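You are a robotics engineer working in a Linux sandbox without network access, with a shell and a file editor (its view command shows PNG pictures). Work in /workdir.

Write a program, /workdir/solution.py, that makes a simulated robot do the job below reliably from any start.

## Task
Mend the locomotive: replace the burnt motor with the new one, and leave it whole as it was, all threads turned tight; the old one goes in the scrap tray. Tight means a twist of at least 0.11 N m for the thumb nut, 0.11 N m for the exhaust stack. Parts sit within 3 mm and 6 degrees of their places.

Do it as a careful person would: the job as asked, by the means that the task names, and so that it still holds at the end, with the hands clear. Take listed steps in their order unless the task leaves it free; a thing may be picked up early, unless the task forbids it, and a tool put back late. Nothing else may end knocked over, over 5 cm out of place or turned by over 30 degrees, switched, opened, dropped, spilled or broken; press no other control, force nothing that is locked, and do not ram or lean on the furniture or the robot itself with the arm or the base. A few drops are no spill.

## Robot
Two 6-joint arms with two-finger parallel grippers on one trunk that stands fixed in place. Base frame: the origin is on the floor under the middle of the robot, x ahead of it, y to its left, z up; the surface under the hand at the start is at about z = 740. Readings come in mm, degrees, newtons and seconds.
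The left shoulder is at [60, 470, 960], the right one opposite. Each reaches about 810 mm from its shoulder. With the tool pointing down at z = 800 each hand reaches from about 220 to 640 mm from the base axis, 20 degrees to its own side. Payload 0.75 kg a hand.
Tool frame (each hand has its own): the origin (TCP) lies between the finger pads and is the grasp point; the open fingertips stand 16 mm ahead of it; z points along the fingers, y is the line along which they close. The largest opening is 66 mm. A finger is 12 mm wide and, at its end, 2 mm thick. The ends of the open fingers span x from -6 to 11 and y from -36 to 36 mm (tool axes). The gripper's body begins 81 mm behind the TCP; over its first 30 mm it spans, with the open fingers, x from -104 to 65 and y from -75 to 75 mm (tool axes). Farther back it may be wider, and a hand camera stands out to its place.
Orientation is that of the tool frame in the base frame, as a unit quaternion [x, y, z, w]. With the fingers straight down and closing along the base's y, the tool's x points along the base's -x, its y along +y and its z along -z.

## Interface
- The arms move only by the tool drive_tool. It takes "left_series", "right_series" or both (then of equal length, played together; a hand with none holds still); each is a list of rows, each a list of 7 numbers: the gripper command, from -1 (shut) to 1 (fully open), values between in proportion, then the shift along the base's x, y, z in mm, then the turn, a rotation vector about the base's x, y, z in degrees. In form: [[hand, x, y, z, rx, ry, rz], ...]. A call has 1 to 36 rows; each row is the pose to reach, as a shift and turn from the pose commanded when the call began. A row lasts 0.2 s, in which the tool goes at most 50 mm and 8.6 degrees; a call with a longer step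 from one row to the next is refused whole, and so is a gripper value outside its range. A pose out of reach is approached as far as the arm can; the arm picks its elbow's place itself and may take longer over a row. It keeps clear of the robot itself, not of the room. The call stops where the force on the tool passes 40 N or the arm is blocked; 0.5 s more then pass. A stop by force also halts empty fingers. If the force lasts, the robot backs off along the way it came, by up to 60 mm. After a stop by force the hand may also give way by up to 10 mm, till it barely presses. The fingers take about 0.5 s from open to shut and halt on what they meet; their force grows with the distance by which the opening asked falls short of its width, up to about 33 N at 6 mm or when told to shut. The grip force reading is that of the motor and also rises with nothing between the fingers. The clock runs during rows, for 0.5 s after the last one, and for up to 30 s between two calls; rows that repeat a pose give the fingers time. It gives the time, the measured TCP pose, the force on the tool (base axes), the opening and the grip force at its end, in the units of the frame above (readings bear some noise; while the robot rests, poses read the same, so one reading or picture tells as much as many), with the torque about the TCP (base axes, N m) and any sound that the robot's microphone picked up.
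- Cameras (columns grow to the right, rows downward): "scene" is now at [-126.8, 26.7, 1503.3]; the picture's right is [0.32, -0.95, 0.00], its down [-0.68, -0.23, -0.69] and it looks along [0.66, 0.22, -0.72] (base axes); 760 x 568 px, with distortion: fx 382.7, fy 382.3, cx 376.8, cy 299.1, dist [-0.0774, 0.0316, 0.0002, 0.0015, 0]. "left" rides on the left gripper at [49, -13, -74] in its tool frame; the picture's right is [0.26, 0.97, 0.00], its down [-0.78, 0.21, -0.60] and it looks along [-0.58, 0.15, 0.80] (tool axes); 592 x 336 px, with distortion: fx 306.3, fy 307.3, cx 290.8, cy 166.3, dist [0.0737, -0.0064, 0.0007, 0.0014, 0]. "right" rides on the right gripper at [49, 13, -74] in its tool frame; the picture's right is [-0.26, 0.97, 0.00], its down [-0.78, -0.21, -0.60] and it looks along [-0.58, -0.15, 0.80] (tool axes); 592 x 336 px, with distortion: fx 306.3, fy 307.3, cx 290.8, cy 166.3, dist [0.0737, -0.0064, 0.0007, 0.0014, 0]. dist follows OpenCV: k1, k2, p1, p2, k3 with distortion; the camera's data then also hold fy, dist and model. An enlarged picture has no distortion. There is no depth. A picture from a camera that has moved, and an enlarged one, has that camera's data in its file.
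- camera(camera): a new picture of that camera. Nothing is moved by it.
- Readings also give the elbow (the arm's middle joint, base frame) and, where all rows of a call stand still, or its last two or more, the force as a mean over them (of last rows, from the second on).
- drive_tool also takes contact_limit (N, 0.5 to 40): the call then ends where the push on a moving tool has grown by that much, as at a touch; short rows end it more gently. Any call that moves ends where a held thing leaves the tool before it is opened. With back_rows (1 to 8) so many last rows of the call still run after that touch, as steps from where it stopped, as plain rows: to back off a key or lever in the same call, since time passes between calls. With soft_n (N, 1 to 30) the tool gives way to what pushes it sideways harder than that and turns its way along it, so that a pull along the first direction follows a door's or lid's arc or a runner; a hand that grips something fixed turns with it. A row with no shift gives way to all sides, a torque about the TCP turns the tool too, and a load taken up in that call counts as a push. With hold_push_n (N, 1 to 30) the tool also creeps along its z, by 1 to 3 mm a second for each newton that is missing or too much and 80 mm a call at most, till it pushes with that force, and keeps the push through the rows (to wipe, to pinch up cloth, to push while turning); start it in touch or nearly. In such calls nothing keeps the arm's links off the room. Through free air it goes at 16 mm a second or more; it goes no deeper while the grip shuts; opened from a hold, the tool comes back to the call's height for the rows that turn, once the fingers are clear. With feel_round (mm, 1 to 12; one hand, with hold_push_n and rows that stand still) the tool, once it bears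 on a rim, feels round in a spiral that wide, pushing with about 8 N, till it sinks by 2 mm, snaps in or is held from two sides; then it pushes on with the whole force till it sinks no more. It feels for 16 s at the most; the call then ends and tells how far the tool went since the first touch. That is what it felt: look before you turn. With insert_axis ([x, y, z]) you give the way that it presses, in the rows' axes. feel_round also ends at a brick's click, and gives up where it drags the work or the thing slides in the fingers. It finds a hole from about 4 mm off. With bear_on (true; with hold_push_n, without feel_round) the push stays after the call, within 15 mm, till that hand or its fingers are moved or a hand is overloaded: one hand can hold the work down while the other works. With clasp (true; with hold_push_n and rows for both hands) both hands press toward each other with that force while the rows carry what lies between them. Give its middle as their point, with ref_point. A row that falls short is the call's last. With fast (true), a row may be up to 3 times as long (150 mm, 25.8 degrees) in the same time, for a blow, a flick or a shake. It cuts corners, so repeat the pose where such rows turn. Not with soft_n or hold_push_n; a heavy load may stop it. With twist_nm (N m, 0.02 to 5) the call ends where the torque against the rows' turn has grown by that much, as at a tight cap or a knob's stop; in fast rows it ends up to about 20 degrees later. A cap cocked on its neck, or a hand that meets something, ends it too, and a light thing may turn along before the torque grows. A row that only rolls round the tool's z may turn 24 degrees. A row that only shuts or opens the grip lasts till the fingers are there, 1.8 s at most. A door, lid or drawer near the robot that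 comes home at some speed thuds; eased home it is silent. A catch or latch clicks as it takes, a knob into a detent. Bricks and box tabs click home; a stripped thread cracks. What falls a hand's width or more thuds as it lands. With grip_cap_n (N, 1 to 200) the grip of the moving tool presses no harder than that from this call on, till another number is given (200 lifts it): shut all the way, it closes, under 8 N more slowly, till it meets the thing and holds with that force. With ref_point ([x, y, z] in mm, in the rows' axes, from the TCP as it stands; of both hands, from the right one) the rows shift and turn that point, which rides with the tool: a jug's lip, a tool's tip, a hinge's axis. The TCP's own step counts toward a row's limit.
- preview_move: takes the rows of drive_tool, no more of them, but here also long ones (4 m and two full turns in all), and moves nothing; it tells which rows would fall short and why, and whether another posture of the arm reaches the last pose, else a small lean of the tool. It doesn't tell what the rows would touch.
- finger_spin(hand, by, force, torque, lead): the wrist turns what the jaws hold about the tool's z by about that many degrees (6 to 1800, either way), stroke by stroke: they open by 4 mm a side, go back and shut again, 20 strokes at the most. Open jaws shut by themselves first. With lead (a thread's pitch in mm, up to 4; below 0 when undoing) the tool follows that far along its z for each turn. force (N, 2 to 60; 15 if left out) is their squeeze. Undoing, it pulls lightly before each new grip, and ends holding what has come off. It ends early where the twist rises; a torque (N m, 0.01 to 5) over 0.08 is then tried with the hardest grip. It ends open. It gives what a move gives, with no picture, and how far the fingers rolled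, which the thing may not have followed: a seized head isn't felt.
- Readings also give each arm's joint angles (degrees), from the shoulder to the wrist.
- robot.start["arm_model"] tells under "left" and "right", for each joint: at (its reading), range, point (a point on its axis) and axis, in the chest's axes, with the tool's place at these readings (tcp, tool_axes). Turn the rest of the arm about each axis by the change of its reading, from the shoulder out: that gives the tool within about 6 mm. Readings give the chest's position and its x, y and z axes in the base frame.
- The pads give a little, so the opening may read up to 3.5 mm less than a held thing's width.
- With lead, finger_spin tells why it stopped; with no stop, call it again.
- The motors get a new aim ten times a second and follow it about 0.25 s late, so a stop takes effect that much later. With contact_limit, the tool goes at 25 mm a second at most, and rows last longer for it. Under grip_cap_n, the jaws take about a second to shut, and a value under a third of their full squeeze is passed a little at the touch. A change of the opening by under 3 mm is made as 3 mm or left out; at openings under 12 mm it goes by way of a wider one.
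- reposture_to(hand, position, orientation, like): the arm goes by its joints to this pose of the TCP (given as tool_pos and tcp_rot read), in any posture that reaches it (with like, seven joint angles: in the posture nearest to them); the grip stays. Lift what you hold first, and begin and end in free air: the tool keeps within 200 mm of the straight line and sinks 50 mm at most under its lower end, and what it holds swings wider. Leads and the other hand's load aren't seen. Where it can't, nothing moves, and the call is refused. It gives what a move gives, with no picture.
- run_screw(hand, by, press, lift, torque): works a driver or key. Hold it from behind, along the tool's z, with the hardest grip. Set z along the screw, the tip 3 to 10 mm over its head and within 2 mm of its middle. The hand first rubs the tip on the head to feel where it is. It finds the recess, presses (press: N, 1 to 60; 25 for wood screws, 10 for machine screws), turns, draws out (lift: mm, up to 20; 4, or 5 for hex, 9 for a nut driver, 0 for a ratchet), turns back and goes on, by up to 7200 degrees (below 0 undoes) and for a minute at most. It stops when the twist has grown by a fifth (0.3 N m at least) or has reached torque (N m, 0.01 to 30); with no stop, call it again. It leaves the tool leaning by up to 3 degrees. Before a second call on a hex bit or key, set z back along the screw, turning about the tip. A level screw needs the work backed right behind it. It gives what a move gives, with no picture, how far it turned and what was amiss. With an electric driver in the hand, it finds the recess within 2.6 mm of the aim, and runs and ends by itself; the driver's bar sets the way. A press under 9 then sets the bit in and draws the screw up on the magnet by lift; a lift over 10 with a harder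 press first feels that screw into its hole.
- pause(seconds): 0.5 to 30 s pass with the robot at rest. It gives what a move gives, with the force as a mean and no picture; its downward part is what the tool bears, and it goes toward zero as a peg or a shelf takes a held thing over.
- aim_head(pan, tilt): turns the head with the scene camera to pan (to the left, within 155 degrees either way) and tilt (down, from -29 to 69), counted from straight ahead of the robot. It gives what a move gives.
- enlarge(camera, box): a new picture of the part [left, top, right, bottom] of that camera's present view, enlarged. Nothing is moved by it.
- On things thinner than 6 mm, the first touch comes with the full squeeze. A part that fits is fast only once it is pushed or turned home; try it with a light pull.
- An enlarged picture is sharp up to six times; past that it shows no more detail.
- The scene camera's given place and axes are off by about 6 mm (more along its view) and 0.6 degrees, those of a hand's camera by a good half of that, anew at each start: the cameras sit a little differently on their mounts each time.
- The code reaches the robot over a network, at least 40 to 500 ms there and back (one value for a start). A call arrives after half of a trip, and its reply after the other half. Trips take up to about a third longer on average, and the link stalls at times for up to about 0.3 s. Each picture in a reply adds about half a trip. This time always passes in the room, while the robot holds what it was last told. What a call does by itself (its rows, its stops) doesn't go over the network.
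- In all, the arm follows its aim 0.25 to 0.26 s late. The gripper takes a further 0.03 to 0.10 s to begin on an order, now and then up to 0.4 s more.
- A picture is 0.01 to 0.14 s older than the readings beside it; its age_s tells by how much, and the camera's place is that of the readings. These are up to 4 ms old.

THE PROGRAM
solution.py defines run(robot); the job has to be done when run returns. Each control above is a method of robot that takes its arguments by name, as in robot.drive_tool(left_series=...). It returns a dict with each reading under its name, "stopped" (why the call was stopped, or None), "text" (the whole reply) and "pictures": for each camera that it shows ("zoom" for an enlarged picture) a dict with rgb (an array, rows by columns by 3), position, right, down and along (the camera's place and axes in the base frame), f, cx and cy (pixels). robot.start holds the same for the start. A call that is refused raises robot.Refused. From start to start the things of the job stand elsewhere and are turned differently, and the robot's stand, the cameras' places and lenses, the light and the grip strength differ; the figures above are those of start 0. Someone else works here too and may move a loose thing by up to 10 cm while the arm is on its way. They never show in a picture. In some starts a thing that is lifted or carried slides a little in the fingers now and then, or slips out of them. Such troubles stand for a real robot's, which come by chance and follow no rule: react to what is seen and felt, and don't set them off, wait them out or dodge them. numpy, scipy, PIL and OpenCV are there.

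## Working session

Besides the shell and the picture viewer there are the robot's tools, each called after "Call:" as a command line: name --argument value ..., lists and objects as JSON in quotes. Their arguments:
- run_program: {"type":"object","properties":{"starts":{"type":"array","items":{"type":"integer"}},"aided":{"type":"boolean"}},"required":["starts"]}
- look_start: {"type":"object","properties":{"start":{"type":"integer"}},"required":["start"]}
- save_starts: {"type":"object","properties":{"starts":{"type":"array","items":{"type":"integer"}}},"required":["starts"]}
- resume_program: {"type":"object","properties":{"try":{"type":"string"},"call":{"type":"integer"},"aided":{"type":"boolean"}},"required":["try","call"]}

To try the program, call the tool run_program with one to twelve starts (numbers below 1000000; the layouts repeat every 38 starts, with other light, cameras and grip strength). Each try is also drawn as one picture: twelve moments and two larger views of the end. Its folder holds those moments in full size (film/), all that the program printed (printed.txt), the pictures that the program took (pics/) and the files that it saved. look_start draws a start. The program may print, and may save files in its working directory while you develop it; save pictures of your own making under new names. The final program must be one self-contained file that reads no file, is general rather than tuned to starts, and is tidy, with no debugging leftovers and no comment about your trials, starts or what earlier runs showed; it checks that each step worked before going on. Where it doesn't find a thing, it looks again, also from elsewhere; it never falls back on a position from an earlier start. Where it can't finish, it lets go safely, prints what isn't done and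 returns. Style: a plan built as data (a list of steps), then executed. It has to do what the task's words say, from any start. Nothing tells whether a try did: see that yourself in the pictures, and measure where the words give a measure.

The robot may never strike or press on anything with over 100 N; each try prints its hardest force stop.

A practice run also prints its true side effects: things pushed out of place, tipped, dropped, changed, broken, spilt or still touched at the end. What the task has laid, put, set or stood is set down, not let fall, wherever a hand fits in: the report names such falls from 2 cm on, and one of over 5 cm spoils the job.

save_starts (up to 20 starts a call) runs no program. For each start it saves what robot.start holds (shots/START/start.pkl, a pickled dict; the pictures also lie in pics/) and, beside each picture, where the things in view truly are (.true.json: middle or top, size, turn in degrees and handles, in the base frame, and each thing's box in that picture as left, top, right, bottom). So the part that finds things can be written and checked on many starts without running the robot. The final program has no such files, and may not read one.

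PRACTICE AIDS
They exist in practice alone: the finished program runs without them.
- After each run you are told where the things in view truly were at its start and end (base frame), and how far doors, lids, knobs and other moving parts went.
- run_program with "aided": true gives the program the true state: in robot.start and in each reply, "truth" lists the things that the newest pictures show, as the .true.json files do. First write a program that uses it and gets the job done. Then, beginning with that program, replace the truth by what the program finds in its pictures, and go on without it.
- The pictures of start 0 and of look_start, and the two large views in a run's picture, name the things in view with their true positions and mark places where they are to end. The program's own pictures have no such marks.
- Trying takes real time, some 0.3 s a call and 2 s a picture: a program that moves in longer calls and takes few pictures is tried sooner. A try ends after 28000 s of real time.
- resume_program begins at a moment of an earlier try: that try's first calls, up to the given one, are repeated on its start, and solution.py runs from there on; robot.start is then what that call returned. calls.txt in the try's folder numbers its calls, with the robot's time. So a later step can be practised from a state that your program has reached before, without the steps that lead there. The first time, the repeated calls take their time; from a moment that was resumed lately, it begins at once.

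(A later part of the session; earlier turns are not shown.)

```bash
cd /workdir; cat dev/arm.py
```

```text
from vis import *


# ---------------------------------------------------------------- arms

JOINTS = [0, 1, 3, 4, 5, 6]
CREEP = np.array([0.04, 0.04, 0.12, 0.4, 0.45, 0.04])      # share of its play that a joint makes up in one call
ERROR_SPREAD = np.array([0.7, 0.7, 0.7, 2.0, 1.6, 3.5, 8.0, 8.0, 4.0])
OPEN_GAP = 66.0
MISHAPS = ("force on the tool", "left the tool", "blocked")
PAD = np.array([3.5, 0.0, 10.0])                            # the point of the tool between the middles of the pads


class Trouble(Exception):
    """A step did not go as it should."""


def downward(yaw=0.0, lean=(0, 0, 0)):
    """The tool pointing down, turned by yaw about the vertical and then leant by a rotation vector."""
    return rot(lean) @ rot((0, 0, yaw)) @ np.diag([-1.0, 1.0, -1.0])


def raised(T, height):
    return pose((0, 0, height)) @ T


class Chain:
    """The joints of one arm, from the robot's own model."""

    def __init__(self, start, name):
        model = start["arm_model"][name]
        chest = pose(start["chest position"], np.array(start["chest axes"]).T)
        self.zero = np.array(model["at"])[JOINTS]
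        self.limits = np.array(model["range"])[JOINTS].T
        self.points = apply(chest, np.array(model["point"])[JOINTS])
        axes = np.array(model["axis"])[JOINTS] @ chest[:3, :3].T
        self.axes = axes / np.linalg.norm(axes, axis=1, keepdims=True)
        self.tool = chest @ pose(model["tcp"], Rotation.from_matrix(np.array(model["tool_axes"]).T).as_matrix())
        self.wrist = apply(inv(self.tool), self.points[4])
        self.length = np.linalg.norm(self.points[2] - self.points[1]) + np.linalg.norm(self.points[4] - self.points[2])

    def forward(self, q):
        """The tool's pose, and its shift and turn for one degree of each joint."""
        T, axes, points = np.eye(4), [], []
        for axis, point, angle in zip(self.axes, self.points, q - self.zero):
            axes.append(T[:3, :3] @ axis)
            points.append(apply(T, point))
            T = T @ twist(np.r_[0, 0, 0, axis * angle], point)
        T = T @ self.tool
        axes = np.array(axes)
        return T, np.vstack([np.radians(np.cross(axes, T[:3, 3] - points)).T, axes.T])

    def stretch(self, T):
        """How far the wrist is from the shoulder with the tool at T."""
        return np.linalg.norm(apply(T, self.wrist) - self.points[1])

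    def within_reach(self, T):
        """T, drawn toward the shoulder as far as the arm's length asks."""
        arm = apply(T, self.wrist) - self.points[1]
        return pose(arm * min(0, (self.length - 1.5) / np.linalg.norm(arm) - 1)) @ T

    def inverse(self, T, q):
        """The joint angles near q for this pose."""
        if self.stretch(T) < self.length - 0.2:
            for _ in range(40):
                now, J = self.forward(q)
                step = np.linalg.solve(J.T @ J + 1e-3 * np.eye(6), J.T @ offset(now, T))
                q = q + step * min(1, 12 / (np.abs(step).max() + 1e-9))
                q[2] = max(q[2], 14.0)
                if np.abs(step).max() < 2e-3:
                    return q
        raise Trouble("a pose is out of reach")


class Hand:
    """One arm. Its poses are true poses in the work frame; what its camera sees of the work keeps them true."""

    def __init__(self, robot, name):
        self.robot, self.name = robot, name
        self.side = 1 if name == "left" else -1
        self.chain = Chain(robot.start, name)
        self.frame = np.eye(4)              # the work frame in the base frame
        axes = np.array([[0.2555, 0.9668, 0.0005], [-0.7757, 0.205, -0.5968], [-0.577, 0.1524, 0.8024]])
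        axes *= np.outer((self.side, 1, 1), (1, self.side, 1))
        self.stated_mount = self.mount = pose((49, -13 * self.side, -74.2), Rotation.from_matrix(axes.T).as_matrix())
        self.error = np.zeros(9)            # joint offsets, then a shift
        self.doubt = np.diag(ERROR_SPREAD ** 2)
        self.slack = np.zeros(6)            # where each command lies within its joint's play
        self.grip = 1.0
        self.stopped = self.last_view = None
        self.q = np.array(robot.start[name + "_joint angles"])[JOINTS]
        self.aim = self.read(robot.start)   # the commanded orientation

    def read(self, reply):
        """Take in the readings; returns the tool's orientation as read."""
        reading = pose(reply[self.name + "_tool_pos"], Rotation.from_quat(reply[self.name + "_tcp_rot"]).as_matrix())
        q = np.array(reply[self.name + "_joint angles"])[JOINTS]
        T, J = self.chain.forward(q)
        weighted = J.T * [4, 4, 4, 1, 1, 1]
        q = q + np.linalg.solve(weighted @ J + np.eye(6), weighted @ offset(T, reading))
        travel = min(np.linalg.norm((q - self.q)[:5]) + 0.2 * abs(q[5] - self.q[5]), 40)
        self.doubt = self.doubt + np.diag(np.r_[[0.001] * 6, [0.03] * 3] * travel)
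        self.q = self.last_read = q
        self.gap = reply[self.name + "_finger_gap"]
        self.torque = -reading[:3, 2] @ reply[self.name + "_moment"]          # against a roll that tightens
        return reading[:3, :3]

    def view(self):
        """A picture of the hand's camera."""
        view = self.last_view = View(self.robot.camera(camera=self.name)["pictures"][self.name])
        self.q = self.chain.inverse(view.pose @ inv(self.stated_mount), self.q)
        view.pose = self.pose @ self.mount
        return view

    def pose_at(self, q):
        return inv(self.frame) @ pose(self.error[6:]) @ self.chain.forward(q + self.error[:6])[0]

    @property
    def pose(self):
        return self.pose_at(self.q)

    @property
    def holds(self):
        return self.grip == -1 and self.gap > 8

    @property
    def rolled(self):
        """How far the last joint has turned the tool about its z."""
        return -self.side * self.q[5]

    @property
    def shoulder(self):
        return apply(inv(self.frame), self.chain.points[1] + self.error[6:])

    def stretch(self, T):
        return np.linalg.norm(apply(T, self.chain.wrist) - self.shoulder)

    def joints_for(self, T):
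        """The joint readings for a pose, drawn in to the arm's reach."""
        T = self.chain.within_reach(pose(-self.error[6:]) @ self.frame @ T)
        q = self.chain.inverse(T, self.q + self.error[:6]) - self.error[:6]
        q[5] = (q[5] + 180) % 360 - 180
        if (q < self.chain.limits[0] + 2).any() or (q > self.chain.limits[1] - 2).any():
            raise Trouble("a pose is past a joint's limit")
        return q

    def sensitivity(self):
        """How the tool's shift and turn depend on the errors."""
        return np.kron(np.eye(2), self.frame[:3, :3].T) @ np.c_[self.chain.forward(self.q + self.error[:6])[1], np.eye(6)[:, :3]]

    def pose_doubt(self):
        """The covariance of the tool's shift and turn."""
        H = self.sensitivity()
        return H @ self.doubt @ H.T

    def learn(self, T, info):
        """Take in that the tool is seen at T; info weighs the shift and turn about the TCP."""
        noise = np.linalg.inv(info + 1e-4 * np.eye(6)) + np.diag([0.1] * 3 + [0.05] * 3) ** 2
        H = self.sensitivity()
        gain = self.doubt @ H.T @ np.linalg.inv(H @ self.doubt @ H.T + noise)
        goal = twist(H @ gain @ offset(self.pose, T), self.pose[:3, 3]) @ self.pose
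        for aim in (T, goal):
            self.error += gain @ offset(self.pose, aim)
        self.doubt = self.doubt - gain @ H @ self.doubt

    def friction(self, q):
        """For each joint: its command less its reading without friction, and how far friction holds it back (degrees)."""
        reach = 0.306 * math.sin(math.radians(q[1] + 11.2)) + 0.3 * math.sin(math.radians(q[1] + q[2]))
        return np.array([0, -0.15 - 2.05 * reach, -0.55, 0, 0, 0]), np.array([0.33, 0.2 + 1.2 * reach, 0.55, 0.2, 0.24, 0.32])

    def command(self):
        """The joint angles that are commanded now, and the part of them that the model of friction does not explain."""
        q = self.q + self.friction(self.q)[0] + self.slack
        T, J = self.chain.forward(q)
        rest = np.r_[0, 0, 0, np.linalg.solve(J[3:, 3:], rotvec(self.aim @ T[:3, :3].T))]
        return q + rest, rest

    def restate(self):
        """Command the present pose outright: the arm stops pushing, and its command is known exactly."""
        T = self.chain.forward(self.q + self.friction(self.q)[0])[0]
        try:
            self.read(self.robot.reposture_to(hand=self.name, position=T[:3, 3].tolist(), like=np.insert(self.q, 2, 0).tolist(),
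                                              orientation=Rotation.from_matrix(T[:3, :3]).as_quat().tolist()))
            self.aim, self.slack = T[:3, :3], np.zeros(6)
        except self.robot.Refused as refusal:
            print(f"The {self.name} arm keeps its command: {refusal}")

    def drive(self, rows, slack, **options):
        """Run the rows, and note where the commands now lie in their play; slack is where they would if no joint had moved."""
        before = self.last_read
        reply = self.robot.drive_tool(**{self.name + "_series": [[self.grip, *map(float, row)] for row in rows]}, **options)
        orientation = self.read(reply)
        self.aim = rot(rows[-1][3:]) @ self.aim
        went = self.q - before
        sag, play = self.friction(self.q)
        edge = play * (1 - CREEP)
        sliding = (np.abs(went) > CREEP * play + 0.1) & (went * (slack - went) > -0.1 * np.abs(went))
        self.slack = np.where(sliding, np.sign(went) * edge, np.clip(slack - went, -edge, edge))
        why = reply["stopped"] or ""
        if "now the measured" in why:
            self.aim, self.slack = orientation, np.clip(-sag, -edge, edge)
            self.restate()
        if any(mishap in why for mishap in MISHAPS):
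            raise Trouble(why)
        if self.grip == -1 and not self.holds:
            raise Trouble("the fingers hold nothing")
        return reply

    def follow(self, path, **options):
        """Drive along joint readings; returns how many of them one call took. A joint that is to move gets its play on top."""
        at, slack, run, rows, count = self.q, self.slack, np.zeros(6), [], 0
        command, rest = self.command()
        origin = last = self.chain.forward(command)[0]
        for q in path:
            sag, play = self.friction(q)
            lead = np.where(np.abs(q - at) > 0.1, np.sign(q - at) * play * (1 - CREEP), np.clip(slack + q - at, -play, play))
            T = self.chain.forward(q + sag + lead + rest)[0]
            step = offset(last, T)
            parts = math.ceil(max(np.linalg.norm(step[:3]) / 49, np.linalg.norm(step[3:]) / (25.6 if options.get("fast") else 8.55), 1e-9))
            if len(rows) + parts > 36:
                break
            rows += [offset(origin, twist(step * (k + 1) / parts, last[:3, 3]) @ last) for k in range(parts)]
            run = np.where(run * (q - at) > 0, run, 0) + q - at         # how far each joint has gone since it turned round
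            at, slack, last, count = q, lead, T, count + 1
        self.stopped = self.drive(rows, at - self.q + slack, **options)["stopped"]
        if not self.stopped:
            short = at - self.q
            self.slack = np.where((run - short) * np.sign(run) > 0.3, slack, 0.5 * (slack + np.clip(slack + short, -play, play)))
        return count

    def line(self, q, T, step=35.0, turn=7.0):
        """Joint readings along the straight way from q to T; the last joint turns the way round that its range allows."""
        goal = self.joints_for(T)
        start, end = (self.chain.forward(np.r_[joints[:5], 0])[0] for joints in (q, goal))
        way, first, roll = offset(start, end), q[5], goal[5] - q[5]
        swing = np.linalg.norm(way[3:] + (0, 0, self.side * roll))
        count = math.ceil(max(np.linalg.norm(way[:3]) / step, swing / turn, abs(roll) / 12, 1e-9))
        q, path = np.r_[q[:5], 0], []
        for share in np.arange(1, count + 1) / count:
            q = self.chain.inverse(self.chain.within_reach(twist(way * share, start[:3, 3]) @ start), q)
            path.append(np.r_[q[:5], q[5] + first + share * roll])
        return path

    def move(self, T, step=35.0):
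        """Go straight to T, by at most `step` in each row."""
        path = self.line(self.q, T, step)
        while path:
            path = path[self.follow(path):]

    def steer(self, goal, point, depth=0.4):
        """One short shift that takes a point of the tool to the goal in spite of friction; depth weighs a miss in height.

        The arm takes turns only in coarse steps, so fine work is done with shifts alone.
        """
        T, J = self.chain.forward(self.q)
        lever = J[:3] + np.radians(np.cross(J[3:].T, T[:3, :3] @ point)).T
        changes = np.linalg.inv(J)[:, :3]
        way = self.frame[:3, :3] @ (goal - apply(self.pose, point))
        play = self.friction(self.q)[1]
        grid = np.stack(np.meshgrid(*[np.linspace(-1, 1, 11)] * 3), -1).reshape(-1, 3) * (0.5, 1, 1) @ (changes @ np.linalg.inv(changes[:3])).T
        best, bend = changes @ way, 0
        for span in (1.8, 1.0, 0.3, 0.08, 0.02):
            slack = self.slack + best + grid * span
            went = slack - (1 - CREEP) * np.clip(slack, -play, play)
            miss = went @ lever.T + bend - way
            miss[:, 2] *= depth + 0.03 * np.abs(miss[:, 2])
            taken_up = slack - went - self.slack
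            k = np.argmin((miss ** 2).sum(1) + (taken_up[:, :3] ** 2) @ (0.15, 0.15, 0.3))
            best = best + grid[k] * span
            bend = apply(self.chain.forward(self.q + went[k])[0], point) - apply(T, point) - lever @ went[k]
        command = self.command()[0]
        shift = offset(self.chain.forward(command)[0], self.chain.forward(command + best)[0]) * (1, 1, 1, 0, 0, 0)
        count = min(36, math.ceil(np.linalg.norm(shift) / 4 + 1e-9))
        self.drive([shift * (k + 1) / count for k in range(count)], self.slack + best)

    def ease(self, goal, point, within=0.4, depth=0.25, tries=6):
        """Steer till a point of the tool is that near the goal."""
        for tried in range(tries):
            miss = apply(self.pose, point) - goal
            if np.linalg.norm(miss * (1, 1, depth)) < within:
                return
            if np.linalg.norm(miss * (1, 1, 0.3)) > (6 if tried else 12):
                raise Trouble("the hand is held off its aim")
            self.steer(goal, point, depth)

    def plumb(self, goal, point, step=5.0):
        """Take a point of the tool straight up or down to the goal, or till it is held up."""
        height = apply(self.pose, point)[2] - goal[2]
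        for rest in np.linspace(height, 0, math.ceil(abs(height) / step) + 1)[1:]:
            self.steer(goal + (0, 0, rest), point, 0.6)
            if apply(self.pose, point)[2] > goal[2] + rest + 4:
                return

    def press(self, force, **options):
        """Sink till the tool bears down with this force."""
        return self.drive([np.zeros(6)] * 6, self.slack, hold_push_n=force, insert_axis=[0, 0, -1], **options)

    def lower_till_touch(self):
        rows = [[self.grip, 0, 0, -5.0 * k, 0, 0, 0] for k in range(1, 37)]
        self.read(self.robot.drive_tool(**{self.name + "_series": rows}, contact_limit=10))

    def roll(self, centre, angle, step, **options):
        """Turn the tool about the line from the wrist to the centre, which leaves the big joints at rest."""
        T = self.pose
        axis = centre - apply(T, self.chain.wrist)
        turns = np.linspace(0, angle, math.ceil(abs(angle) / step) + 1)[1:, None] * axis / np.linalg.norm(axis)
        path = [np.r_[self.q[:3], self.joints_for(twist(np.r_[0, 0, 0, turn], centre) @ T)[3:]] for turn in turns]
        self.follow(path, fast=True, **options)

    def set_gap(self, gap):
        self.grip = float(np.clip(2 * gap / OPEN_GAP - 1, -1, 1))
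        self.drive([np.zeros(6)], self.slack)
```

```bash
cd /workdir; sed -n 1,300p dev/job.py
```

```text
from world import *
import copy
import itertools


# ---------------------------------------------------------------- ways to move

REACH, FULL_REACH = 585.0, 595.0        # from shoulder to wrist: with ease, and at most
PITCHES = [sign * pitch for pitch in (0, 6, 12, 18, 26, 34, 42, 48, 56, 66, 78, 90) for sign in (1, -1)][1:]
STROKE = 153.0              # the last joint turns a thread from this angle to its opposite
SKEW = 0.955                # the angle between the tool's z and the line from the wrist to the pads
RESISTING, TIGHT, ENOUGH = 0.1, 0.21, 0.15      # N m: a thread begins to bear; it is tight; it will do where the fingers slip
FREE_HEIGHT = 4.5           # how far over its place a part rests on its thread's start
ATTEMPTS = 5


def lattice(x, y, z, spacing):
    axes = [np.linspace(low, high, math.ceil((high - low) / spacing) + 1) for low, high in (x, y, z)]
    return np.stack(np.meshgrid(*axes), -1).reshape(-1, 3)


FINGER_POINTS = np.vstack([lattice(x, y, (z, z), 7) for z, x, y in (
    (16, (-0.5, 9.4), (0, 2)), (5, (-5, 12), (1, 7)), (-7, (-9, 14), (2, 12)), (-18, (-13, 17), (3, 17)),
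    (-30, (-17, 19), (4, 22)), (-43, (-22, 25), (4, 46)), (-56, (-27, 27), (5, 46)), (-70, (-32, 26), (5, 45)))])
BODY_POINTS = np.vstack([lattice((-104, 65), (-75, 75), (z, z), 14) for z in (-81, -111)] + [lattice((30, 74), (-38, 38), (-74, -56), 18)])


def gripper_points(gap):
    return np.vstack([(FINGER_POINTS + (0, gap / 2, 0)) * (1, s, 1) for s in (-1, 1)] + [BODY_POINTS])


def box_distance(points, bounds):
    return np.linalg.norm(np.maximum(np.maximum(bounds[0] - points, points - bounds[1]), 0), axis=-1)


def rolled(grasp, angle):
    """A grasp turned about the line from the wrist to the pads."""
    return grasp @ twist(np.r_[0, 0, 0, rot((0, SKEW, 0)) @ (0, 0, angle)], PAD)


class Planner:
    """Chooses hands, grasps, resting places and ways."""

    def __init__(self, world):
        self.world = world
        self.care = 1.0         # scales the room that the gripper has to have

    def clearance(self, points, without=None):
        """How far each point is from the nearest thing."""
        distances = [box_distance(points, bounds) for bounds in FIXED_BOXES] + [box_distance(apply(self.world.hands[0].frame, points), TRUNK)]
        distances += [box_distance(apply(inv(T), points), PARTS[name].bounds) for name, T in self.world.at.items() if name != without]
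        return np.min(distances, axis=0)

    def allows(self, hand, tool, name, room):
        """Whether the hand can open, close and lift the part at this pose; the room it needs grows from the fingertips back."""
        part = PARTS[name]
        if abs(tool[2, 1]) > 0.25 or max(hand.stretch(tool), hand.stretch(raised(tool, part.lift))) > REACH:
            return False
        points = gripper_points(part.opening)
        if (self.clearance(apply(tool, points), name) < 0.01 + self.care * room * (16 - points[:, 2])).any():
            return False
        try:
            return abs(hand.joints_for(tool)[5]) < 165 and hand.joints_for(raised(tool, part.lift + 40)) is not None
        except Trouble:
            return False

    def poses_allowed(self, hand, name, grasp, places, parking=False):
        """Those poses of a part, at the first place that has any, in which the hand can hold it; the easiest first.

        For parking there has to be room to spare; otherwise the hand's camera has to look down on the work.
        """
        for room, place in itertools.product((0.14, 0.08) if parking else (0.05,), places):
            poses = [T for T in turned(place, PARTS[name])
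                     if (parking or (T @ grasp @ hand.mount)[2, 2] < -0.32) and self.allows(hand, T @ grasp, name, room)]
            if poses:
                return sorted(poses, key=lambda T: abs(hand.joints_for(T @ grasp)[5]))
        return []

    def transfer(self, name, source, places):
        """The hand, the most upright grasp (a tool pose in the part's frame) and the part's two poses for a move, or None."""
        part = PARTS[name]
        tilts = [math.degrees(math.acos(min(1, T[2, 2]))) for T in (source, places[0])]
        for pitch in sorted(PITCHES, key=lambda pitch: max(abs(abs(pitch) - tilt) for tilt in tilts)):
            for hand in sorted(self.world.hands, key=lambda hand: np.linalg.norm(hand.shoulder - source[:3, 3])):
                for spin in part.spins:
                    grasp = pose((0, 0, part.hold), downward(spin) @ rot((0, pitch, 0))) @ pose(-PAD)
                    starts = self.poses_allowed(hand, name, grasp, [source])
                    ends = starts and self.poses_allowed(hand, name, grasp, places, places[0][2, 3] < OVER_BOARD)
                    if ends:
                        return hand, grasp, starts[0], ends[0]
        return None

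    def onto_stud(self, name, source):
        """The same for the move of a threaded part to its place, gripped for the first stroke."""
        hand, grasp = self.screwing(name)
        starts = self.poses_allowed(hand, name, rolled(grasp, -STROKE), [source])
        return (hand, rolled(grasp, -STROKE), starts[0], pose(PARTS[name].place)) if starts else None

    def stopover(self, name, plan_from):
        """A move to a spot on the board from which a plan can be made; else one that turns the part where it is for such a move."""
        source, spots = self.world.at[name], self.spots(name, 40)
        stands = [T for T in resting_poses(PARTS[name]) if T[2, 2] > 0.9][::3 if PARTS[name].likeness != ROUND else 1]
        good = list(itertools.islice((spot @ T for spot in spots for T in stands if plan_from(spot @ T)), 8))
        move = good and self.transfer(name, source, good)
        for T in (spot @ T for spot in spots[:8] for T in resting_poses(PARTS[name]) if T[2, 2] < 0.9):
            if move or not good:
                break
            move = self.transfer(name, T, good) and self.transfer(name, source, [T])
        if not move:
            raise Trouble(f"no hand can move the {name}")
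        return move

    def spots(self, name, spacing=15):
        """Places on the board for a part: the roomy ones first, and of those the near ones."""
        bounds = PARTS[name].bounds
        spots = lattice(np.add(BOARD_X, (12, -12)) - bounds[:, 0], np.add(BOARD_Y, (12, -12)) - bounds[:, 1], (BOARD_TOP, BOARD_TOP), spacing)
        others = [(FIXED_BOXES[1], 40), (FIXED_BOXES[2], 60 + 0.6 * bounds[1, 2])]
        for other, T in self.world.at.items():
            if other != name and other not in self.world.fitted:
                corners = apply(T, PARTS[other].shape.corners)
                tallest = max(bounds[1, 2], corners[:, 2].max() - BOARD_TOP)
                others.append((np.array([corners.min(0), corners.max(0)]), (60 if other in ("tray", "new motor") else 30) + 0.6 * tallest))
        room = np.min([box_distance(spots[:, :2], (area - bounds[::-1])[:, :2]) / wanted for area, wanted in others], axis=0)
        in_view = apply(self.world.hands[0].frame, spots)[:, 0] + bounds[0, 0] > TRUNK[1, 0] + 45
        cost = np.linalg.norm(spots - PARTS[name].place, axis=1) + 600 * np.maximum(1 - room, 0) + 0.5 * np.maximum(spots[:, 0], -60)
        return [pose(spots[k]) for k in np.argsort(cost) if room[k] > 0.35 and in_view[k]]

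    def spot_for(self, hand, name, grasp):
        """The part's pose at the best spot at which this grasp can stand it, or else lay it."""
        lying = [spot @ T for spot in self.spots(name, 40) for T in resting_poses(PARTS[name]) if T[2, 2] < 0.9]
        poses = self.poses_allowed(hand, name, grasp, self.spots(name) + lying, True)
        if not poses:
            raise Trouble(f"there is no room for the {name}")
        return poses[0]

    def screwing(self, name):
        """The hand for a threaded part, and its grasp in the middle of a stroke: upright, or leant as far as reach asks."""
        part = PARTS[name]
        hand = min(self.world.hands, key=lambda hand: np.linalg.norm(hand.shoulder - part.place))
        away = part.place - hand.shoulder
        for lean in np.arange(0, 15, 0.5):
            turn = downward(math.degrees(math.atan2(away[1], away[0]))) @ rot((0, -lean - SKEW, 0))
            grasp = pose((0, 0, part.hold + 0.12 * lean), turn) @ pose(-PAD)
            if hand.stretch(raised(pose(part.place) @ grasp, part.entry + 2)) < FULL_REACH:
                return hand, grasp
        raise Trouble(f"no hand reaches the {name}")

    def way(self, hand, T):
        """The corners of the lowest way to T that goes up, across and down, clear of everything."""
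        points = gripper_points(hand.gap)
        if self.world.held:
            _, name, grip = self.world.held
            points = np.vstack([points, apply(grip, lattice(*PARTS[name].bounds.T, 12))])
        start = hand.pose
        for level in np.arange(min(max(start[2, 3], T[2, 3]), 930), 1150, 15):
            up, over = (raised(end, max(0, level - end[2, 3])) for end in (start, T))
            path = hand.line(hand.joints_for(up), over, 18)
            if all(self.clearance(apply(hand.pose_at(q), points)).min() > 12 for q in path):
                return [corner for corner, end in ((up, start), (over, T)) if corner[2, 3] > end[2, 3] + 2] + [T]
        raise Trouble("there is no clear way")

    def viewpoint(self, hand, T, target):
        """The pose at or beside T from which the camera tells best where the target on the locomotive is."""
        view, rated = copy.copy(hand.last_view), []
        for shift in lattice((-65, 65), (-65, 65), (0, 0), 65):
            tool = pose(shift) @ T
            things = self.world.things(hand, tool)
            view.pose = tool @ hand.mount
            points, normal, _, _ = outline(view, list(things.values()), [k for k, name in enumerate(things) if name in self.world.loco], 10)
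            J = jacobian(view, points, normal, target) if len(points) else np.zeros((0, 6))
            doubt = math.sqrt(np.trace(np.linalg.inv(J.T @ J / 9 + np.eye(6) / 9)[:3, :3]))
            rated.append((doubt + 0.003 * np.linalg.norm(shift) + 0.2 * max(0, hand.stretch(tool) - FULL_REACH), tool))
        return min(rated, key=lambda r: r[0])[1]


# ---------------------------------------------------------------- the work

class Mender:
    """The steps of the job. Each of them can be taken up again from wherever it broke off."""

    def __init__(self, robot):
        self.troubles = (Trouble, robot.Refused)
        self.hands = [Hand(robot, name) for name in ("left", "right")]
        self.world = World(robot, self.hands)
        self.planner = Planner(self.world)
        self.undone = {name: 0.0 for name, part in PARTS.items() if part.thread}      # degrees from tight

    def travel(self, hand, T):
        for corner in self.planner.way(hand, T):
            hand.move(corner)

    def rest_pose(self, hand):
        return inv(hand.frame) @ pose((330, 500 * hand.side, 1060), downward())

    def busy_hands(self):
        return [hand for hand in self.hands if np.linalg.norm(offset(hand.pose, self.rest_pose(hand))[:3]) > 40]

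    def rest(self):
        for hand in self.busy_hands():
            self.travel(hand, self.rest_pose(hand))
            hand.restate()

    # ---- taking and leaving

    def take(self, hand, name, T, grasp):
        """Close the fingers on a part that is at T."""
        part, world = PARTS[name], self.world
        over = apply(T, part.shape.corners)[:, 2].max() - apply(T, (0, 0, part.hold))[2] + 26
        if abs(hand.gap - part.opening) > 3:
            hand.set_gap(part.opening)
        self.travel(hand, raised(T @ grasp, over))
        for _ in range(3):
            if name in world.fitted:
                world.take_bearings(hand)
            else:
                T = world.sight_loose(hand, hand.view(), name, T)
            miss = offset(hand.pose, raised(T @ grasp, over))
            if np.linalg.norm(miss[:2]) < 4 and np.linalg.norm(miss[3:]) < 1.2:
                break
            hand.move(raised(T @ grasp, over))
        world.at[name] = T
        goal = apply(T @ grasp, PAD)
        hand.ease(goal + (0, 0, over - 8), PAD, 1.0, 0.1)
        hand.plumb(goal, PAD, 7)
        hand.ease(goal, PAD, 1.0, 0.5)
        hand.set_gap(0)
        if not -4 < hand.gap - part.width < 1.5:
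            raise Trouble(f"the fingers did not close on the {name}")

    def pick_up(self, hand, name):
        """Lift a gripped part straight up, till it is clear."""
        world, start = self.world, hand.pose
        height = PARTS[name].lift if world.on_chassis(name) else 25
        world.held = hand, name, inv(start) @ world.at.pop(name)
        world.fitted.discard(name)
        hand.plumb(apply(start, PAD) + (0, 0, 16), PAD, 6)
        hand.move(raised(start, height), 12)

    def release(self, T):
        """Let go of the held part, which rests at T, and rise clear of it."""
        hand, name, _ = self.world.held
        self.world.held, self.world.at[name] = None, T
        self.withdraw(hand, name)

    def withdraw(self, hand, name):
        hand.restate()
        hand.set_gap(PARTS[name].opening)
        top = apply(self.world.at[name], PARTS[name].shape.corners)[:, 2].max()
        hand.move(raised(hand.pose, top - apply(hand.pose, PAD)[2] + 26), 10)

    def fetch(self, name, plan_from):
        """Pick up a part as planned from where it is, if need be by way of a stopover; returns its planned end pose."""
        for _ in range(3):
            plan = plan_from(self.world.at[name])
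            hand, grasp, start, end = plan or self.planner.stopover(name, plan_from)
            self.take(hand, name, start, grasp)
            self.pick_up(hand, name)
            if plan:
                return end
            self.set_down(end)
            self.rest()
            self.world.survey()
        raise Trouble(f"the {name} does not lie right for any hand")

    def set_down(self, T, onto=None):
        """Stand the held part at T, on the board or on a loose thing."""
        world = self.world
        hand, name, grip = world.held
        self.travel(hand, raised(T @ inv(grip), 30))
        view = hand.view()
        world.sight_held(view)
        if onto:
            world.sight_loose(hand, view, onto, world.at[onto])
        grip = world.held[2]
        hand.move(raised(T @ inv(grip), 7), 8)
        hand.press(3)
        if (hand.pose @ grip)[2, 3] > T[2, 3] + 6:
            raise Trouble(f"the {name} does not come down")
        self.release(T)

    def hover(self, T, height, within):
        """Hold the part at this height over its place, where its pose is T."""
        for _ in range(3):
            hand, _, grip = self.world.held
            hand.move(raised(T @ inv(grip), height), 12)
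            self.world.sight_over_place()
            miss = offset(hand.pose @ self.world.held[2], T)
            if np.linalg.norm(miss[:2]) < within and np.linalg.norm(miss[3:5]) < 1.8 and abs(miss[5]) < 0.3 * within:
                return

    def seat(self, T):
        """Bring the held part down onto its place, where its pose is T."""
        world = self.world
        hand, name, grip = world.held
        part = PARTS[name]
        key = apply(T, part.key)
        home = key + (0, 0, FREE_HEIGHT if part.thread else 0)
        self.travel(hand, self.planner.viewpoint(hand, raised(T @ inv(grip), part.lift), key))
        world.sight_held(world.take_bearings(hand))
        self.hover(T, part.lift, 4)
```

```bash
cd /workdir; sed -n 300,560p dev/job.py
```

```text
        self.hover(T, part.lift, 4)
        for _ in range(3):
            self.hover(T, part.entry + 10, 2.5)
            point = apply(world.held[2], part.key)
            hand.ease(key + (0, 0, part.entry + 5), point, 0.35, 0.1)
            hand.plumb(home + (0, 0, 1), point, 3.5)
            hand.press(4)
            if apply(hand.pose, point)[2] > home[2] + 2.8:
                hand.restate()
                hand.press(6, feel_round=3)
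                hand.press(4)
            if apply(hand.pose, point)[2] < home[2] + 2.8:
                return
            hand.restate()
            hand.plumb(apply(hand.pose, point) + (0, 0, 10), point)
        raise Trouble(f"the {name} does not go home")

    # ---- threads

    def stroke(self, hand, name, angle, **options):
        """Turn the gripped part about its thread, as far as the last joint allows; positive angles tighten."""
        start = hand.rolled
        end = np.clip(start + angle, -STROKE - 5, STROKE + 5)
        try:
            hand.roll(np.add(PARTS[name].place, (0, 0, PARTS[name].hold)), end - start, 17, **options)
        finally:
            self.undone[name] = max(0, self.undone[name] + start - hand.rolled)

    def grip_thread(self, hand, name, grasp, angle):
        """Take a threaded part on its stud, rolled by this angle from the middle of the stroke."""
        part = PARTS[name]
        self.take(hand, name, raised(pose(part.place), 3.0 * min(1, self.undone[name] / part.thread)), rolled(grasp, angle))

    def regrip(self, hand, name, grasp, angle):
        """Let go, roll back over the part and take it anew."""
        self.withdraw(hand, name)
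        hand.roll(apply(hand.pose, PAD), angle - hand.rolled, 24)
        self.grip_thread(hand, name, grasp, angle)

    def unscrew(self, hand, name, grasp):
        """Turn a threaded part till it is free of its stud; the last stroke begins where the thread still holds."""
        part = PARTS[name]
        self.grip_thread(hand, name, grasp, STROKE)
        for _ in range(16):
            remaining = part.thread - self.undone[name]
            self.stroke(hand, name, -min(2 * STROKE, remaining if remaining > 40 else math.inf))
            if self.undone[name] > part.thread + 1.6 * STROKE and self.comes_off(hand, name):
                return
            self.regrip(hand, name, grasp, STROKE)
        raise Trouble(f"the {name} does not come off")

    def comes_off(self, hand, name):
        """Lift a little: whether the gripped part leaves the chassis behind. If not, it is set back."""
        start, grip = apply(hand.pose, PAD), inv(hand.pose) @ raised(pose(PARTS[name].place), FREE_HEIGHT)
        hand.plumb(start + (0, 0, 6), PAD, 3)
        try:
            if self.world.height_over_place(hand, name, grip) > FREE_HEIGHT + 2.5:
                self.world.at[name] = hand.pose @ grip
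                return True
        except Trouble as trouble:
            print(f"Unsure whether the {name} is free: {trouble}.")
        hand.plumb(start, PAD, 3.5)
        return False

    def tighten(self, hand, name, grasp):
        """Turn a threaded part on; whether it came tight."""
        running = [0.12]
        for _ in range(13):
            self.stroke(hand, name, 2 * STROKE, twist_nm=RESISTING)
            resists = hand.stopped or hand.torque > np.median(running) + RESISTING
            if not resists:
                running.append(hand.torque)
            self.regrip(hand, name, grasp, -STROKE)
            if resists:
                if self.nip_up(hand, name, np.median(running)):
                    return True
                self.regrip(hand, name, grasp, -STROKE)
        return False

    def nip_up(self, hand, name, running):
        """Turn on in small steps; whether the twist, less that of free running, grew to that of a tight thread."""
        peak = 0.0
        for step in range(16):
            self.stroke(hand, name, 4 if step < 3 else 8)
            torque = hand.torque - running
            peak = max(peak, torque)
            if peak > TIGHT or (peak > ENOUGH and torque < peak - 0.08):
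                return True
            if step > 5 and peak < 0.5 * RESISTING:
                break
        return peak > ENOUGH

    # ---- the steps

    def get_ready(self, _):
        for hand in self.busy_hands():
            hand.move(self.rest_pose(hand))
            hand.restate()
        self.world.find_loco()
        self.world.survey()
        for hand in self.hands:
            hand.set_gap(OPEN_GAP)
            self.travel(hand, pose((-150, 210 * hand.side, 900), downward()))
            self.world.calibrate(hand)
            for x, y, z, yaw in ((-130, 110, 960, -30), (-90, 40, 950, 0)):
                hand.move(pose((x, y * hand.side, z), downward(yaw * hand.side)))
                self.world.take_bearings(hand)
            self.rest()

    def set_aside(self, name):
        if not self.world.on_chassis(name):
            return
        spots = self.planner.spots(name)
        if name in self.undone and name in self.world.fitted:
            hand, grasp = self.planner.screwing(name)
            end = self.planner.spot_for(hand, name, rolled(grasp, -STROKE))
            self.unscrew(hand, name, grasp)
            self.pick_up(hand, name)
        else:
            end = self.fetch(name, lambda source: self.planner.transfer(name, source, spots))
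        self.set_down(end)

    def scrap(self, name):
        if "tray" not in self.world.at:
            self.look_for("tray")
        places = [self.world.at["tray"] @ pose((0, 0, TRAY_FLOOR))]
        if name not in self.world.scrapped:
            self.set_down(self.fetch(name, lambda source: self.planner.transfer(name, source, places)), "tray")
            self.rest()
        if not self.world.check_scrapped(name):
            raise Trouble(f"the {name} is not seen in the tray")

    def put_on(self, name):
        if name not in self.world.fitted:
            end = self.fetch(name, lambda source: self.planner.transfer(name, source, [pose(PARTS[name].place)]))
            self.seat(end)
            self.release(end)
            self.rest()
        if not self.world.check_fitted(name):
            raise Trouble(f"the {name} is not seen in its place")

    def screw_on(self, name):
        part, world = PARTS[name], self.world
        hand, grasp = self.planner.screwing(name)
        if name in world.fitted:
            self.grip_thread(hand, name, grasp, -STROKE)
        else:
            self.seat(self.fetch(name, lambda source: self.planner.onto_stud(name, source)))
            world.held, world.at[name], self.undone[name] = None, pose(part.place), part.thread
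            world.fitted.add(name)
        tight = self.tighten(hand, name, grasp)
        self.withdraw(hand, name)
        world.at[name] = pose(part.place)
        self.rest()
        if not tight or (self.undone[name] > 0.15 * part.thread and not world.check_fitted(name)):
            self.set_aside(name)
            raise Trouble(f"the {name} does not screw home")

    # ---- when things go wrong

    def look_for(self, name):
        """Search with the hands' cameras for a part that the scene camera does not show."""
        for hand in self.hands:
            for x, y, yaw in ((-60, 330, -90), (-150, 240, 0), (-150, 60, 0), (-60, 120, 90)):
                self.travel(hand, pose((x, y * hand.side, 990), downward(yaw * hand.side)))
                hand.set_gap(OPEN_GAP)
                if self.world.search([hand.view()], name):
                    return self.rest()
            self.rest()
        raise Trouble(f"the {name} is not to be found")

    def free_hands(self, name):
        """Stand a held part on the board, open the fingers and bring the hands to rest."""
        world = self.world
        if world.held and world.held[0].holds:
            hand, _, grip = world.held
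            hand.move(raised(hand.pose, PARTS[name].lift), 8)
            if "tray" not in world.at:
                world.survey()
            self.set_down(self.planner.spot_for(hand, name, inv(grip)))
        world.held = None
        for hand in self.busy_hands():
            hand.set_gap(PARTS[name].opening if name in PARTS else OPEN_GAP)
            hand.move(raised(hand.pose, 50), 12)
        self.rest()

    def recover(self, name):
        """Free the hands, and see anew where the part and all else is."""
        world = self.world
        self.free_hands(name)
        if name not in PARTS:
            return
        world.fitted.discard(name)
        world.survey()
        if name not in world.at and not (name == "burnt motor" and world.check_scrapped(name)):
            self.look_for(name)
        if name in self.undone and world.off_place(name) < 7:
            world.at[name] = pose(PARTS[name].place)
            world.fitted.add(name)
        elif name not in world.scrapped and world.off_place(name) < 4:
            world.check_fitted(name)

    def perform(self, action, name):
        """Do a step; after a trouble, sort things out and try again."""
        for attempt in range(ATTEMPTS):
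            self.planner.care = 0.6 ** attempt
            try:
                if attempt:
                    self.recover(name)
                if name in PARTS and name not in {*self.world.at, *self.world.scrapped}:
                    self.look_for(name)
                action(self, name)
                self.rest()
                return self.world.survey()
            except self.troubles as trouble:
                print(f"Trouble with the {name}: {trouble}.")
        raise Trouble(f"giving up on the {name}")

    def let_go(self, name):
        """Leave things safe: put down what is held, if need be where it is, and take the hands away."""
        for _ in range(2):
            try:
                return self.free_hands(name)
            except self.troubles:
                if self.world.held:
                    hand, self.world.held = self.world.held[0], None
                    hand.lower_till_touch()


PLAN = [
    (Mender.get_ready, "locomotive"),
    (Mender.set_aside, "cab"),
    (Mender.set_aside, "stack"),
    (Mender.set_aside, "bonnet"),
    (Mender.set_aside, "rear nut"),
    (Mender.set_aside, "front nut"),
    (Mender.set_aside, "ballast"),
    (Mender.scrap, "burnt motor"),
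    (Mender.put_on, "new motor"),
    (Mender.put_on, "ballast"),
    (Mender.screw_on, "front nut"),
    (Mender.screw_on, "rear nut"),
    (Mender.put_on, "bonnet"),
    (Mender.screw_on, "stack"),
    (Mender.put_on, "cab"),
]


def run(robot):
    mender = Mender(robot)
    for index, (action, name) in enumerate(PLAN):
        try:
            mender.perform(action, name)
        except Trouble:
            mender.let_go(name)
            print("Not done:", "; ".join(f"{action.__name__.replace('_', ' ')}: {name}" for action, name in PLAN[index:]))
            return
    print("The motor is replaced and the locomotive is whole again.")
```

```bash
cd /workdir; cat dev/world.py
```

```text
from arm import *
from parts import *


# ---------------------------------------------------------------- what is where

PLANAR = np.array([1, 1, 0.02, 0.01, 0.01, 1])
SEEN, GLIMPSED = 0.45, 0.35         # shares of a thing's outline that a picture has to show


def match(view, things, names, pivot, sigma, **options):
    """Fit the named things, as one rigid group, to the picture."""
    return fit(view, list(things.values()), [k for k, name in enumerate(things) if name in names], pivot, sigma, **options)


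def fingers(tool, gap):
    return {s: (shape, tool @ pose((0, s * gap / 2, 0))) for s, shape in FINGERS.items()}


def frame_round(view, point, radius):
    """A box of the picture that holds a ball round the point."""
    size = np.array([view.width, view.height])
    half = size * np.clip(radius * view.f / np.linalg.norm(point - view.pose[:3, 3]) / view.width, 1 / 12, 0.5)
    middle = np.clip(view.project(point), half, size - half)
    return [round(v) for v in (*(middle - half), *(middle + half))]


def peaks(view, colour, radius, background, allowed, count=4):
    """The patches that look most like this colour would on grey, as (likeness, middle); their radius is in pixels."""
    wanted = tones(colour) - tones(GREY)
    miss = np.linalg.norm((view.tones - background - wanted) * (0.5, 1, 1), axis=2) / np.linalg.norm(wanted * (0.5, 1, 1))
    likeness = cv2.GaussianBlur((np.exp(-2 * miss ** 2) * allowed).astype(np.float32), (0, 0), radius / 2)
    tops = np.argwhere((likeness == cv2.dilate(likeness, np.ones((2 * int(radius) + 1,) * 2))) & (likeness > 0.15))
    return sorted(((likeness[y, x], (x, y)) for y, x in tops), reverse=True)[:count]


def turned(T, part):
    """The poses in which a part looks as it does at T."""
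    return [T @ pose(rotation=rot((0, 0, yaw))) for yaw in part.likeness]


def resting_poses(part):
    """How a part can rest with its mark over the origin of a level surface."""
    turns = [rot((0, 0, yaw)) for yaw in range(0, part.likeness[1] if len(part.likeness) > 1 else 360, 30)]
    if part.likeness == ROUND and part.bounds[1, 2] > 2 * part.width / 1.5:
        turns += [rot((0, 0, yaw)) @ rot((0, 90, 0)) for yaw in ROUND]
    return [pose((*-(R @ part.mark)[:2], -(part.shape.corners @ R[2]).min()), R) for R in turns]


class World:
    """Where the things are, in the work frame, and the ways to see it."""

    def __init__(self, robot, hands):
        self.robot, self.hands = robot, hands
        self.at = {name: pose(part.place) for name, part in PARTS.items() if name not in ("new motor", "tray")}
        self.fitted = set(self.at)      # the parts that sit in their places on the chassis
        self.scrapped = set()           # the parts that lie in the tray
        self.held = None                # (hand, name, the part's pose in the tool frame)
        self.scene = None               # the scene camera's whole view

    def things(self, hand=None, tool=None):
        things = {"board": (BOARD, np.eye(4)), "chassis": (CHASSIS, np.eye(4))}
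        things.update({name: (PARTS[name].shape, T) for name, T in self.at.items()})
        if hand:
            tool = hand.pose if tool is None else tool
            things.update(fingers(tool, hand.gap))
            if self.held:
                things[self.held[1]] = (PARTS[self.held[1]].shape, tool @ self.held[2])
        return things

    @property
    def loco(self):
        return {"chassis", *self.fitted}

    # ---- with the scene camera

    def close_up(self, point, radius):
        box = frame_round(self.scene, np.asarray(point, float), radius)
        view = View(self.robot.enlarge(camera="scene", box=box)["pictures"]["zoom"])
        view.pose = self.scene.pose
        return view

    def move_frame(self, motion):
        self.scene.pose = inv(motion) @ self.scene.pose
        for hand in self.hands:
            hand.frame = hand.frame @ motion

    def find_loco(self):
        """Find the locomotive, and lay the work frame on it."""
        for pan, tilt in ((0, 52), (25, 48), (-25, 48)):
            self.robot.aim_head(pan=pan, tilt=tilt)
            self.scene = View(self.robot.camera(camera="scene")["pictures"]["scene"])
            pixels = np.stack(np.meshgrid(np.arange(self.scene.width), np.arange(self.scene.height)), -1)
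            below = self.scene.on_level(pixels, 830).reshape(*pixels.shape[:2], 3)
            in_reach = (np.abs(below[..., :2] - (430, 0)) < (230, 400)).all(-1)
            radius = 40 * self.scene.f / 900
            for _, (x, y) in peaks(self.scene, GREEN, radius, np.median(self.scene.tones, axis=(0, 1)), in_reach):
                view = self.close_up(below[y, x], 330)
                for yaw in sorted(ROUND, key=lambda yaw: min(yaw, 360 - yaw)):
                    frame = pose((*below[y, x, :2], 0), rot((0, 0, yaw)))
                    view.pose = inv(frame) @ self.scene.pose
                    found = match(view, self.things(), self.loco | {"board"}, (0, 0, 800), (40, 40, 8, 0.5, 0.5, 12),
                                  reach=70, turns=(-12, -6, 0, 6, 12))
                    if found.score > GLIMPSED - 0.1:
                        self.move_frame(frame @ twist(found.x * (1, 1, 0, 0, 0, 1), np.zeros(3)))
                        found = match(self.close_up((0, 0, 780), 330), self.things(), self.loco | {"board"}, (0, 0, 780),
                                      (6, 6, 6, 0.6, 0.6, 0.6), reach=20)
                        self.scene.pose = inv(found.motion) @ self.scene.pose
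                        return
        raise Trouble("the locomotive is not to be seen")

    def follow_loco(self, view):
        """Keep the work frame on the locomotive, should it have been moved with or on its board."""
        for spread, options in ((4, dict(reach=12)), (50, dict(reach=180, turns=range(-15, 16, 5), tries=6))):
            found = match(view, self.things(), self.loco | {"board"}, (0, 0, 780), spread * PLANAR * (1, 1, 1, 1, 1, 0.25), **options)
            if found.score > GLIMPSED:
                self.move_frame(found.motion)
                view.pose = self.scene.pose
                found = match(view, self.things(), self.loco, (0, 0, 790), 2 * PLANAR, reach=12)
                return self.move_frame(found.motion if found.score > GLIMPSED else np.eye(4))
        raise Trouble("the board is not where it was")

    def survey(self):
        """See where the loose things lie now. One that is found nowhere is taken to be hidden where it was."""
        tiles = {y: self.close_up((-30, y, 760), 220) for y in (0, -230, 230)}
        self.follow_loco(tiles[0])
        for view in tiles.values():
            view.pose = self.scene.pose
        loose, unseen = set(PARTS) - self.fitted - self.scrapped - {self.held and self.held[1]}, {}
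        for name in sorted(loose & set(self.at)):
            view = tiles[min(tiles, key=lambda y: abs(y - self.at[name][1, 3]))]
            score, T = self.confirm(view, name, self.at[name])
            if score < GLIMPSED:
                unseen[name] = self.at.pop(name)
            else:
                self.at[name] = T
        for name in sorted(loose - set(self.at), reverse=True):
            if not self.search(tiles.values(), name) and name in unseen:
                self.at[name] = unseen[name]

    def confirm(self, view, name, T, spread=6.0):
        """How well a part is seen to rest near T, and its pose there."""
        part = PARTS[name]
        things = {**self.things(), name: (part.shape, T)}
        middle = apply(T, part.mark)
        turns = (0,) if part.likeness == ROUND and abs(T[2, 2]) > 0.9 else (-2 * spread, 0, 2 * spread)
        reach = 2 * spread * view.f / np.linalg.norm(middle - view.pose[:3, 3])
        found = match(view, things, {name}, middle, spread * PLANAR, reach=reach, turns=turns)
        return (found.score if found.count > 15 else 0.0), found.motion @ T

    def search(self, views, name):
        """Look for a loose part in these pictures: on the bare board, in its place, then on other tops. Notes it if it is found."""
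        best = GLIMPSED
        for guesses in (self.guesses(views, name, [GREY]), self.guesses_in_place(views, name), self.guesses(views, name, TOP_COLOURS)):
            for view, poses in guesses:
                for T in poses:
                    score, T = self.confirm(view, name, T, 8.0)
                    if score > best and self.is_free(name, T):
                        best, self.at[name] = score, T
                if best > SEEN:
                    return True
        return best > GLIMPSED

    def guesses(self, views, name, colours):
        """For the patches in a part's colour on the tops that have these colours: the picture, and how the part might rest there."""
        part, bodies, patches = PARTS[name], [body for other, body in self.things().items() if other != name], []
        for view in views:
            small = np.stack(np.meshgrid(np.arange(2, view.width, 4), np.arange(2, view.height, 4)), -1)
            shades = cast(bodies, view.pose[:3, 3], view.rays(small))[1].reshape(*small.shape[:2], 3)
            board, tops = ((np.abs(shades[:, :, None] - among).max(-1) < 1).any(-1) for among in ([GREY], colours))
            if board.sum() > 200:
                background = np.median(view.tones[2::4, 2::4][board], axis=0)
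                tops = cv2.resize(tops.astype(np.uint8), (view.width, view.height), interpolation=cv2.INTER_NEAREST)
                radius = 0.4 * np.ptp(part.bounds, axis=0).min() * view.f * -view.pose[2, 2] / (view.pose[2, 3] - BOARD_TOP)
                patches += [(likeness, pixel, view) for likeness, pixel in peaks(view, part.colour, radius, background, tops)]
        for _, pixel, view in sorted(patches, key=lambda patch: -patch[0])[:6]:
            poses = [pose((*view.on_level(pixel, level + apply(T, part.mark)[2])[0, :2], level)) @ T
                     for level in TOP_LEVELS for T in resting_poses(part)]
            yield view, [T for T in poses if self.is_borne(name, T)]

    def guesses_in_place(self, views, name):
        if PARTS[name].place:
            yield from ((view, [pose(PARTS[name].place)]) for view in views if view.inside(view.project(PARTS[name].place), 60))

    def is_borne(self, name, T):
        """Whether there is a top right under a part at T."""
        bodies = [body for other, body in self.things().items() if other != name]
        depth = cast(bodies, np.r_[apply(T, PARTS[name].mark)[:2], 1000], np.array([[0, 0, -1.0]]))[0][0]
        return abs(1000 - depth - apply(T, PARTS[name].shape.corners)[:, 2].min()) < 1.5

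    def is_free(self, name, T):
        """Whether a part at T is not just another one that is known to be there."""
        marks = [apply(at, PARTS[other].mark) for other, at in self.at.items() if other != name]
        return np.linalg.norm(np.subtract(marks, apply(T, PARTS[name].mark)), axis=1).min() > 14

    def off_place(self, name):
        """How far across a part is from its place on the chassis."""
        return np.linalg.norm((self.at[name][:3, 3] - PARTS[name].place)[:2])

    def on_chassis(self, name):
        return self.at[name][2, 3] > OVER_BOARD

    def check_fitted(self, name):
        """Count a part as fitted if it is seen in its place."""
        view = self.close_up((0, 0, 810), 170)
        self.follow_loco(view)
        view.pose = self.scene.pose
        place = min(turned(pose(PARTS[name].place), PARTS[name]), key=lambda T: abs(offset(T, self.at[name])[5]))
        score, seen = self.confirm(view, name, place, 3.0)
        miss = offset(place, seen)
        if score < GLIMPSED or np.linalg.norm(miss[:2]) > 2.4 or abs(miss[5]) > 3:
            return False
        self.at[name] = place
        self.fitted.add(name)
        return True

    def check_scrapped(self, name):
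        """Count a part as scrapped if something dark is seen in the red tray."""
        if "tray" not in self.at:
            return False
        tray = self.at["tray"]
        view = self.close_up(tray[:3, 3], 110)
        inside = np.stack(np.meshgrid(np.arange(-40, 41), np.arange(-50, 51), [22]), -1)[:, :, 0]
        redness = sample(view.tones, view.project(apply(tray, inside)))[..., 1]
        if np.mean(redness < 0.5 * np.median(redness)) > 0.025:
            self.scrapped.add(name)
        return name in self.scrapped

    # ---- with a hand's camera

    def calibrate(self, hand):
        """Find how the camera sits on the hand, from the fingers in its picture."""
        view = hand.view()
        view.pose = hand.stated_mount
        things = {**fingers(np.eye(4), hand.gap), "backdrop": (BACKDROP, np.eye(4))}
        found = match(view, things, set(FINGERS), (0, 0, 0), (3, 3, 3, 0.3, 0.3, 0.3), reach=30)
        if found.score < 0.7:
            raise Trouble(f"the {hand.name} camera does not show its fingers")
        hand.mount = inv(found.motion) @ hand.stated_mount

    def sight_loco(self, hand, view, things, needed=True):
        """The locomotive's motion against where the hand takes it to be."""
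        sigma = 1.5 * np.maximum(np.sqrt(np.diag(hand.pose_doubt())), (1, 1, 1, 0.4, 0.4, 0.4))
        pivot = hand.pose[:3, 3]
        found = match(view, things, self.loco, pivot, sigma, reach=15, tries=2)
        if needed and found.score < SEEN:
            wide = match(view, things, self.loco | {"board"}, pivot, np.maximum(sigma, (6, 6, 6, 2, 2, 2)),
                         reach=45, turns=(-6, -4, -2, 0, 2, 4, 6), tries=5)
            found = max(found, wide, key=lambda f: f.score)
        if needed and found.score < GLIMPSED:
            raise Trouble(f"the {hand.name} camera does not find the locomotive")
        return found

    def take_bearings(self, hand, needed=True):
        """Correct the hand's pose by what its camera sees of the locomotive; a held part may hide it where it is not needed."""
        view = hand.view()
        found = self.sight_loco(hand, view, self.things(hand), needed)
        if found.score > GLIMPSED and found.count > 60:
            hand.learn(inv(found.motion) @ hand.pose, found.info)
        view.pose = hand.pose @ hand.mount
        return view

    def sight(self, hand, view, name, T, sigma):
        """The fit of a part near T to a picture that may show the hand's fingers, or None."""
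        part = PARTS[name]
        middle = apply(T, (0, 0, part.hold))
        reach = 3 * sigma[0] * view.f / np.linalg.norm(middle - view.pose[:3, 3])
        found = match(view, {**self.things(hand), name: (part.shape, T)}, {name}, middle, sigma, reach=reach, turns=(-sigma[5], 0, sigma[5]))
        return found if found.score > GLIMPSED - 0.07 and found.count > 25 else None

    def sight_loose(self, hand, view, name, T):
        """The pose of a loose part that should be near T; if it is not there, its place is forgotten."""
        tilt = 3 if T[2, 3] > BOARD_TOP + 20 else 0.7
        found = self.sight(hand, view, name, T, (4, 4, 2.5, tilt, tilt, 4))
        if not found:
            del self.at[name]
            raise Trouble(f"the {name} is not where it was")
        return found.motion @ T

    def sight_held(self, view):
        """See how the held part sits in the fingers; returns the covariance of that."""
        hand, name, grip = self.held
        tilt = 0.7 if PARTS[name].thread else 4
        found = self.sight(hand, view, name, hand.pose @ grip, (2.5, 2.5, 2.5, tilt, tilt, tilt))
        if not found:
            return np.diag([4, 4, 4, 1, 1, 1.0])
        self.held = hand, name, inv(hand.pose) @ found.motion @ hand.pose @ grip
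        return found.doubt(view)

    def sight_over_place(self):
        """See where the held part hangs over the locomotive, with the hand's camera and the scene camera."""
        hand = self.held[0]
        doubt = self.sight_held(self.take_bearings(hand, needed=False)) + hand.pose_doubt()
        _, name, grip = self.held
        view = self.close_up((0, 0, 840), 150)
        loco = match(view, self.things(hand), self.loco, (0, 0, 790), 2 * PLANAR, reach=8)
        view.pose = inv(loco.motion) @ view.pose
        found = self.sight(hand, view, name, hand.pose @ grip, (2, 2, 2, 0.7, 0.7, 1.5))
        if found and loco.score > GLIMPSED - 0.07:
            x = doubt @ np.linalg.solve(doubt + found.doubt(view), found.x)
            self.held = hand, name, inv(hand.pose) @ twist(x, found.pivot) @ hand.pose @ grip

    def height_over_place(self, hand, name, grip):
        """How far a gripped part is seen to be over its place, be the locomotive lifted along or not."""
        view, T = hand.view(), hand.pose @ grip
        found = self.sight(hand, view, name, T, (2, 2, 2, 0.7, 0.7, 0.7))
        things = self.things(hand)
        things["gripped"] = things.pop(name)[0], T
        loco = self.sight_loco(hand, view, things)
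        return (inv(loco.motion) @ (found.motion @ T if found else T))[2, 3] - PARTS[name].place[2]
```

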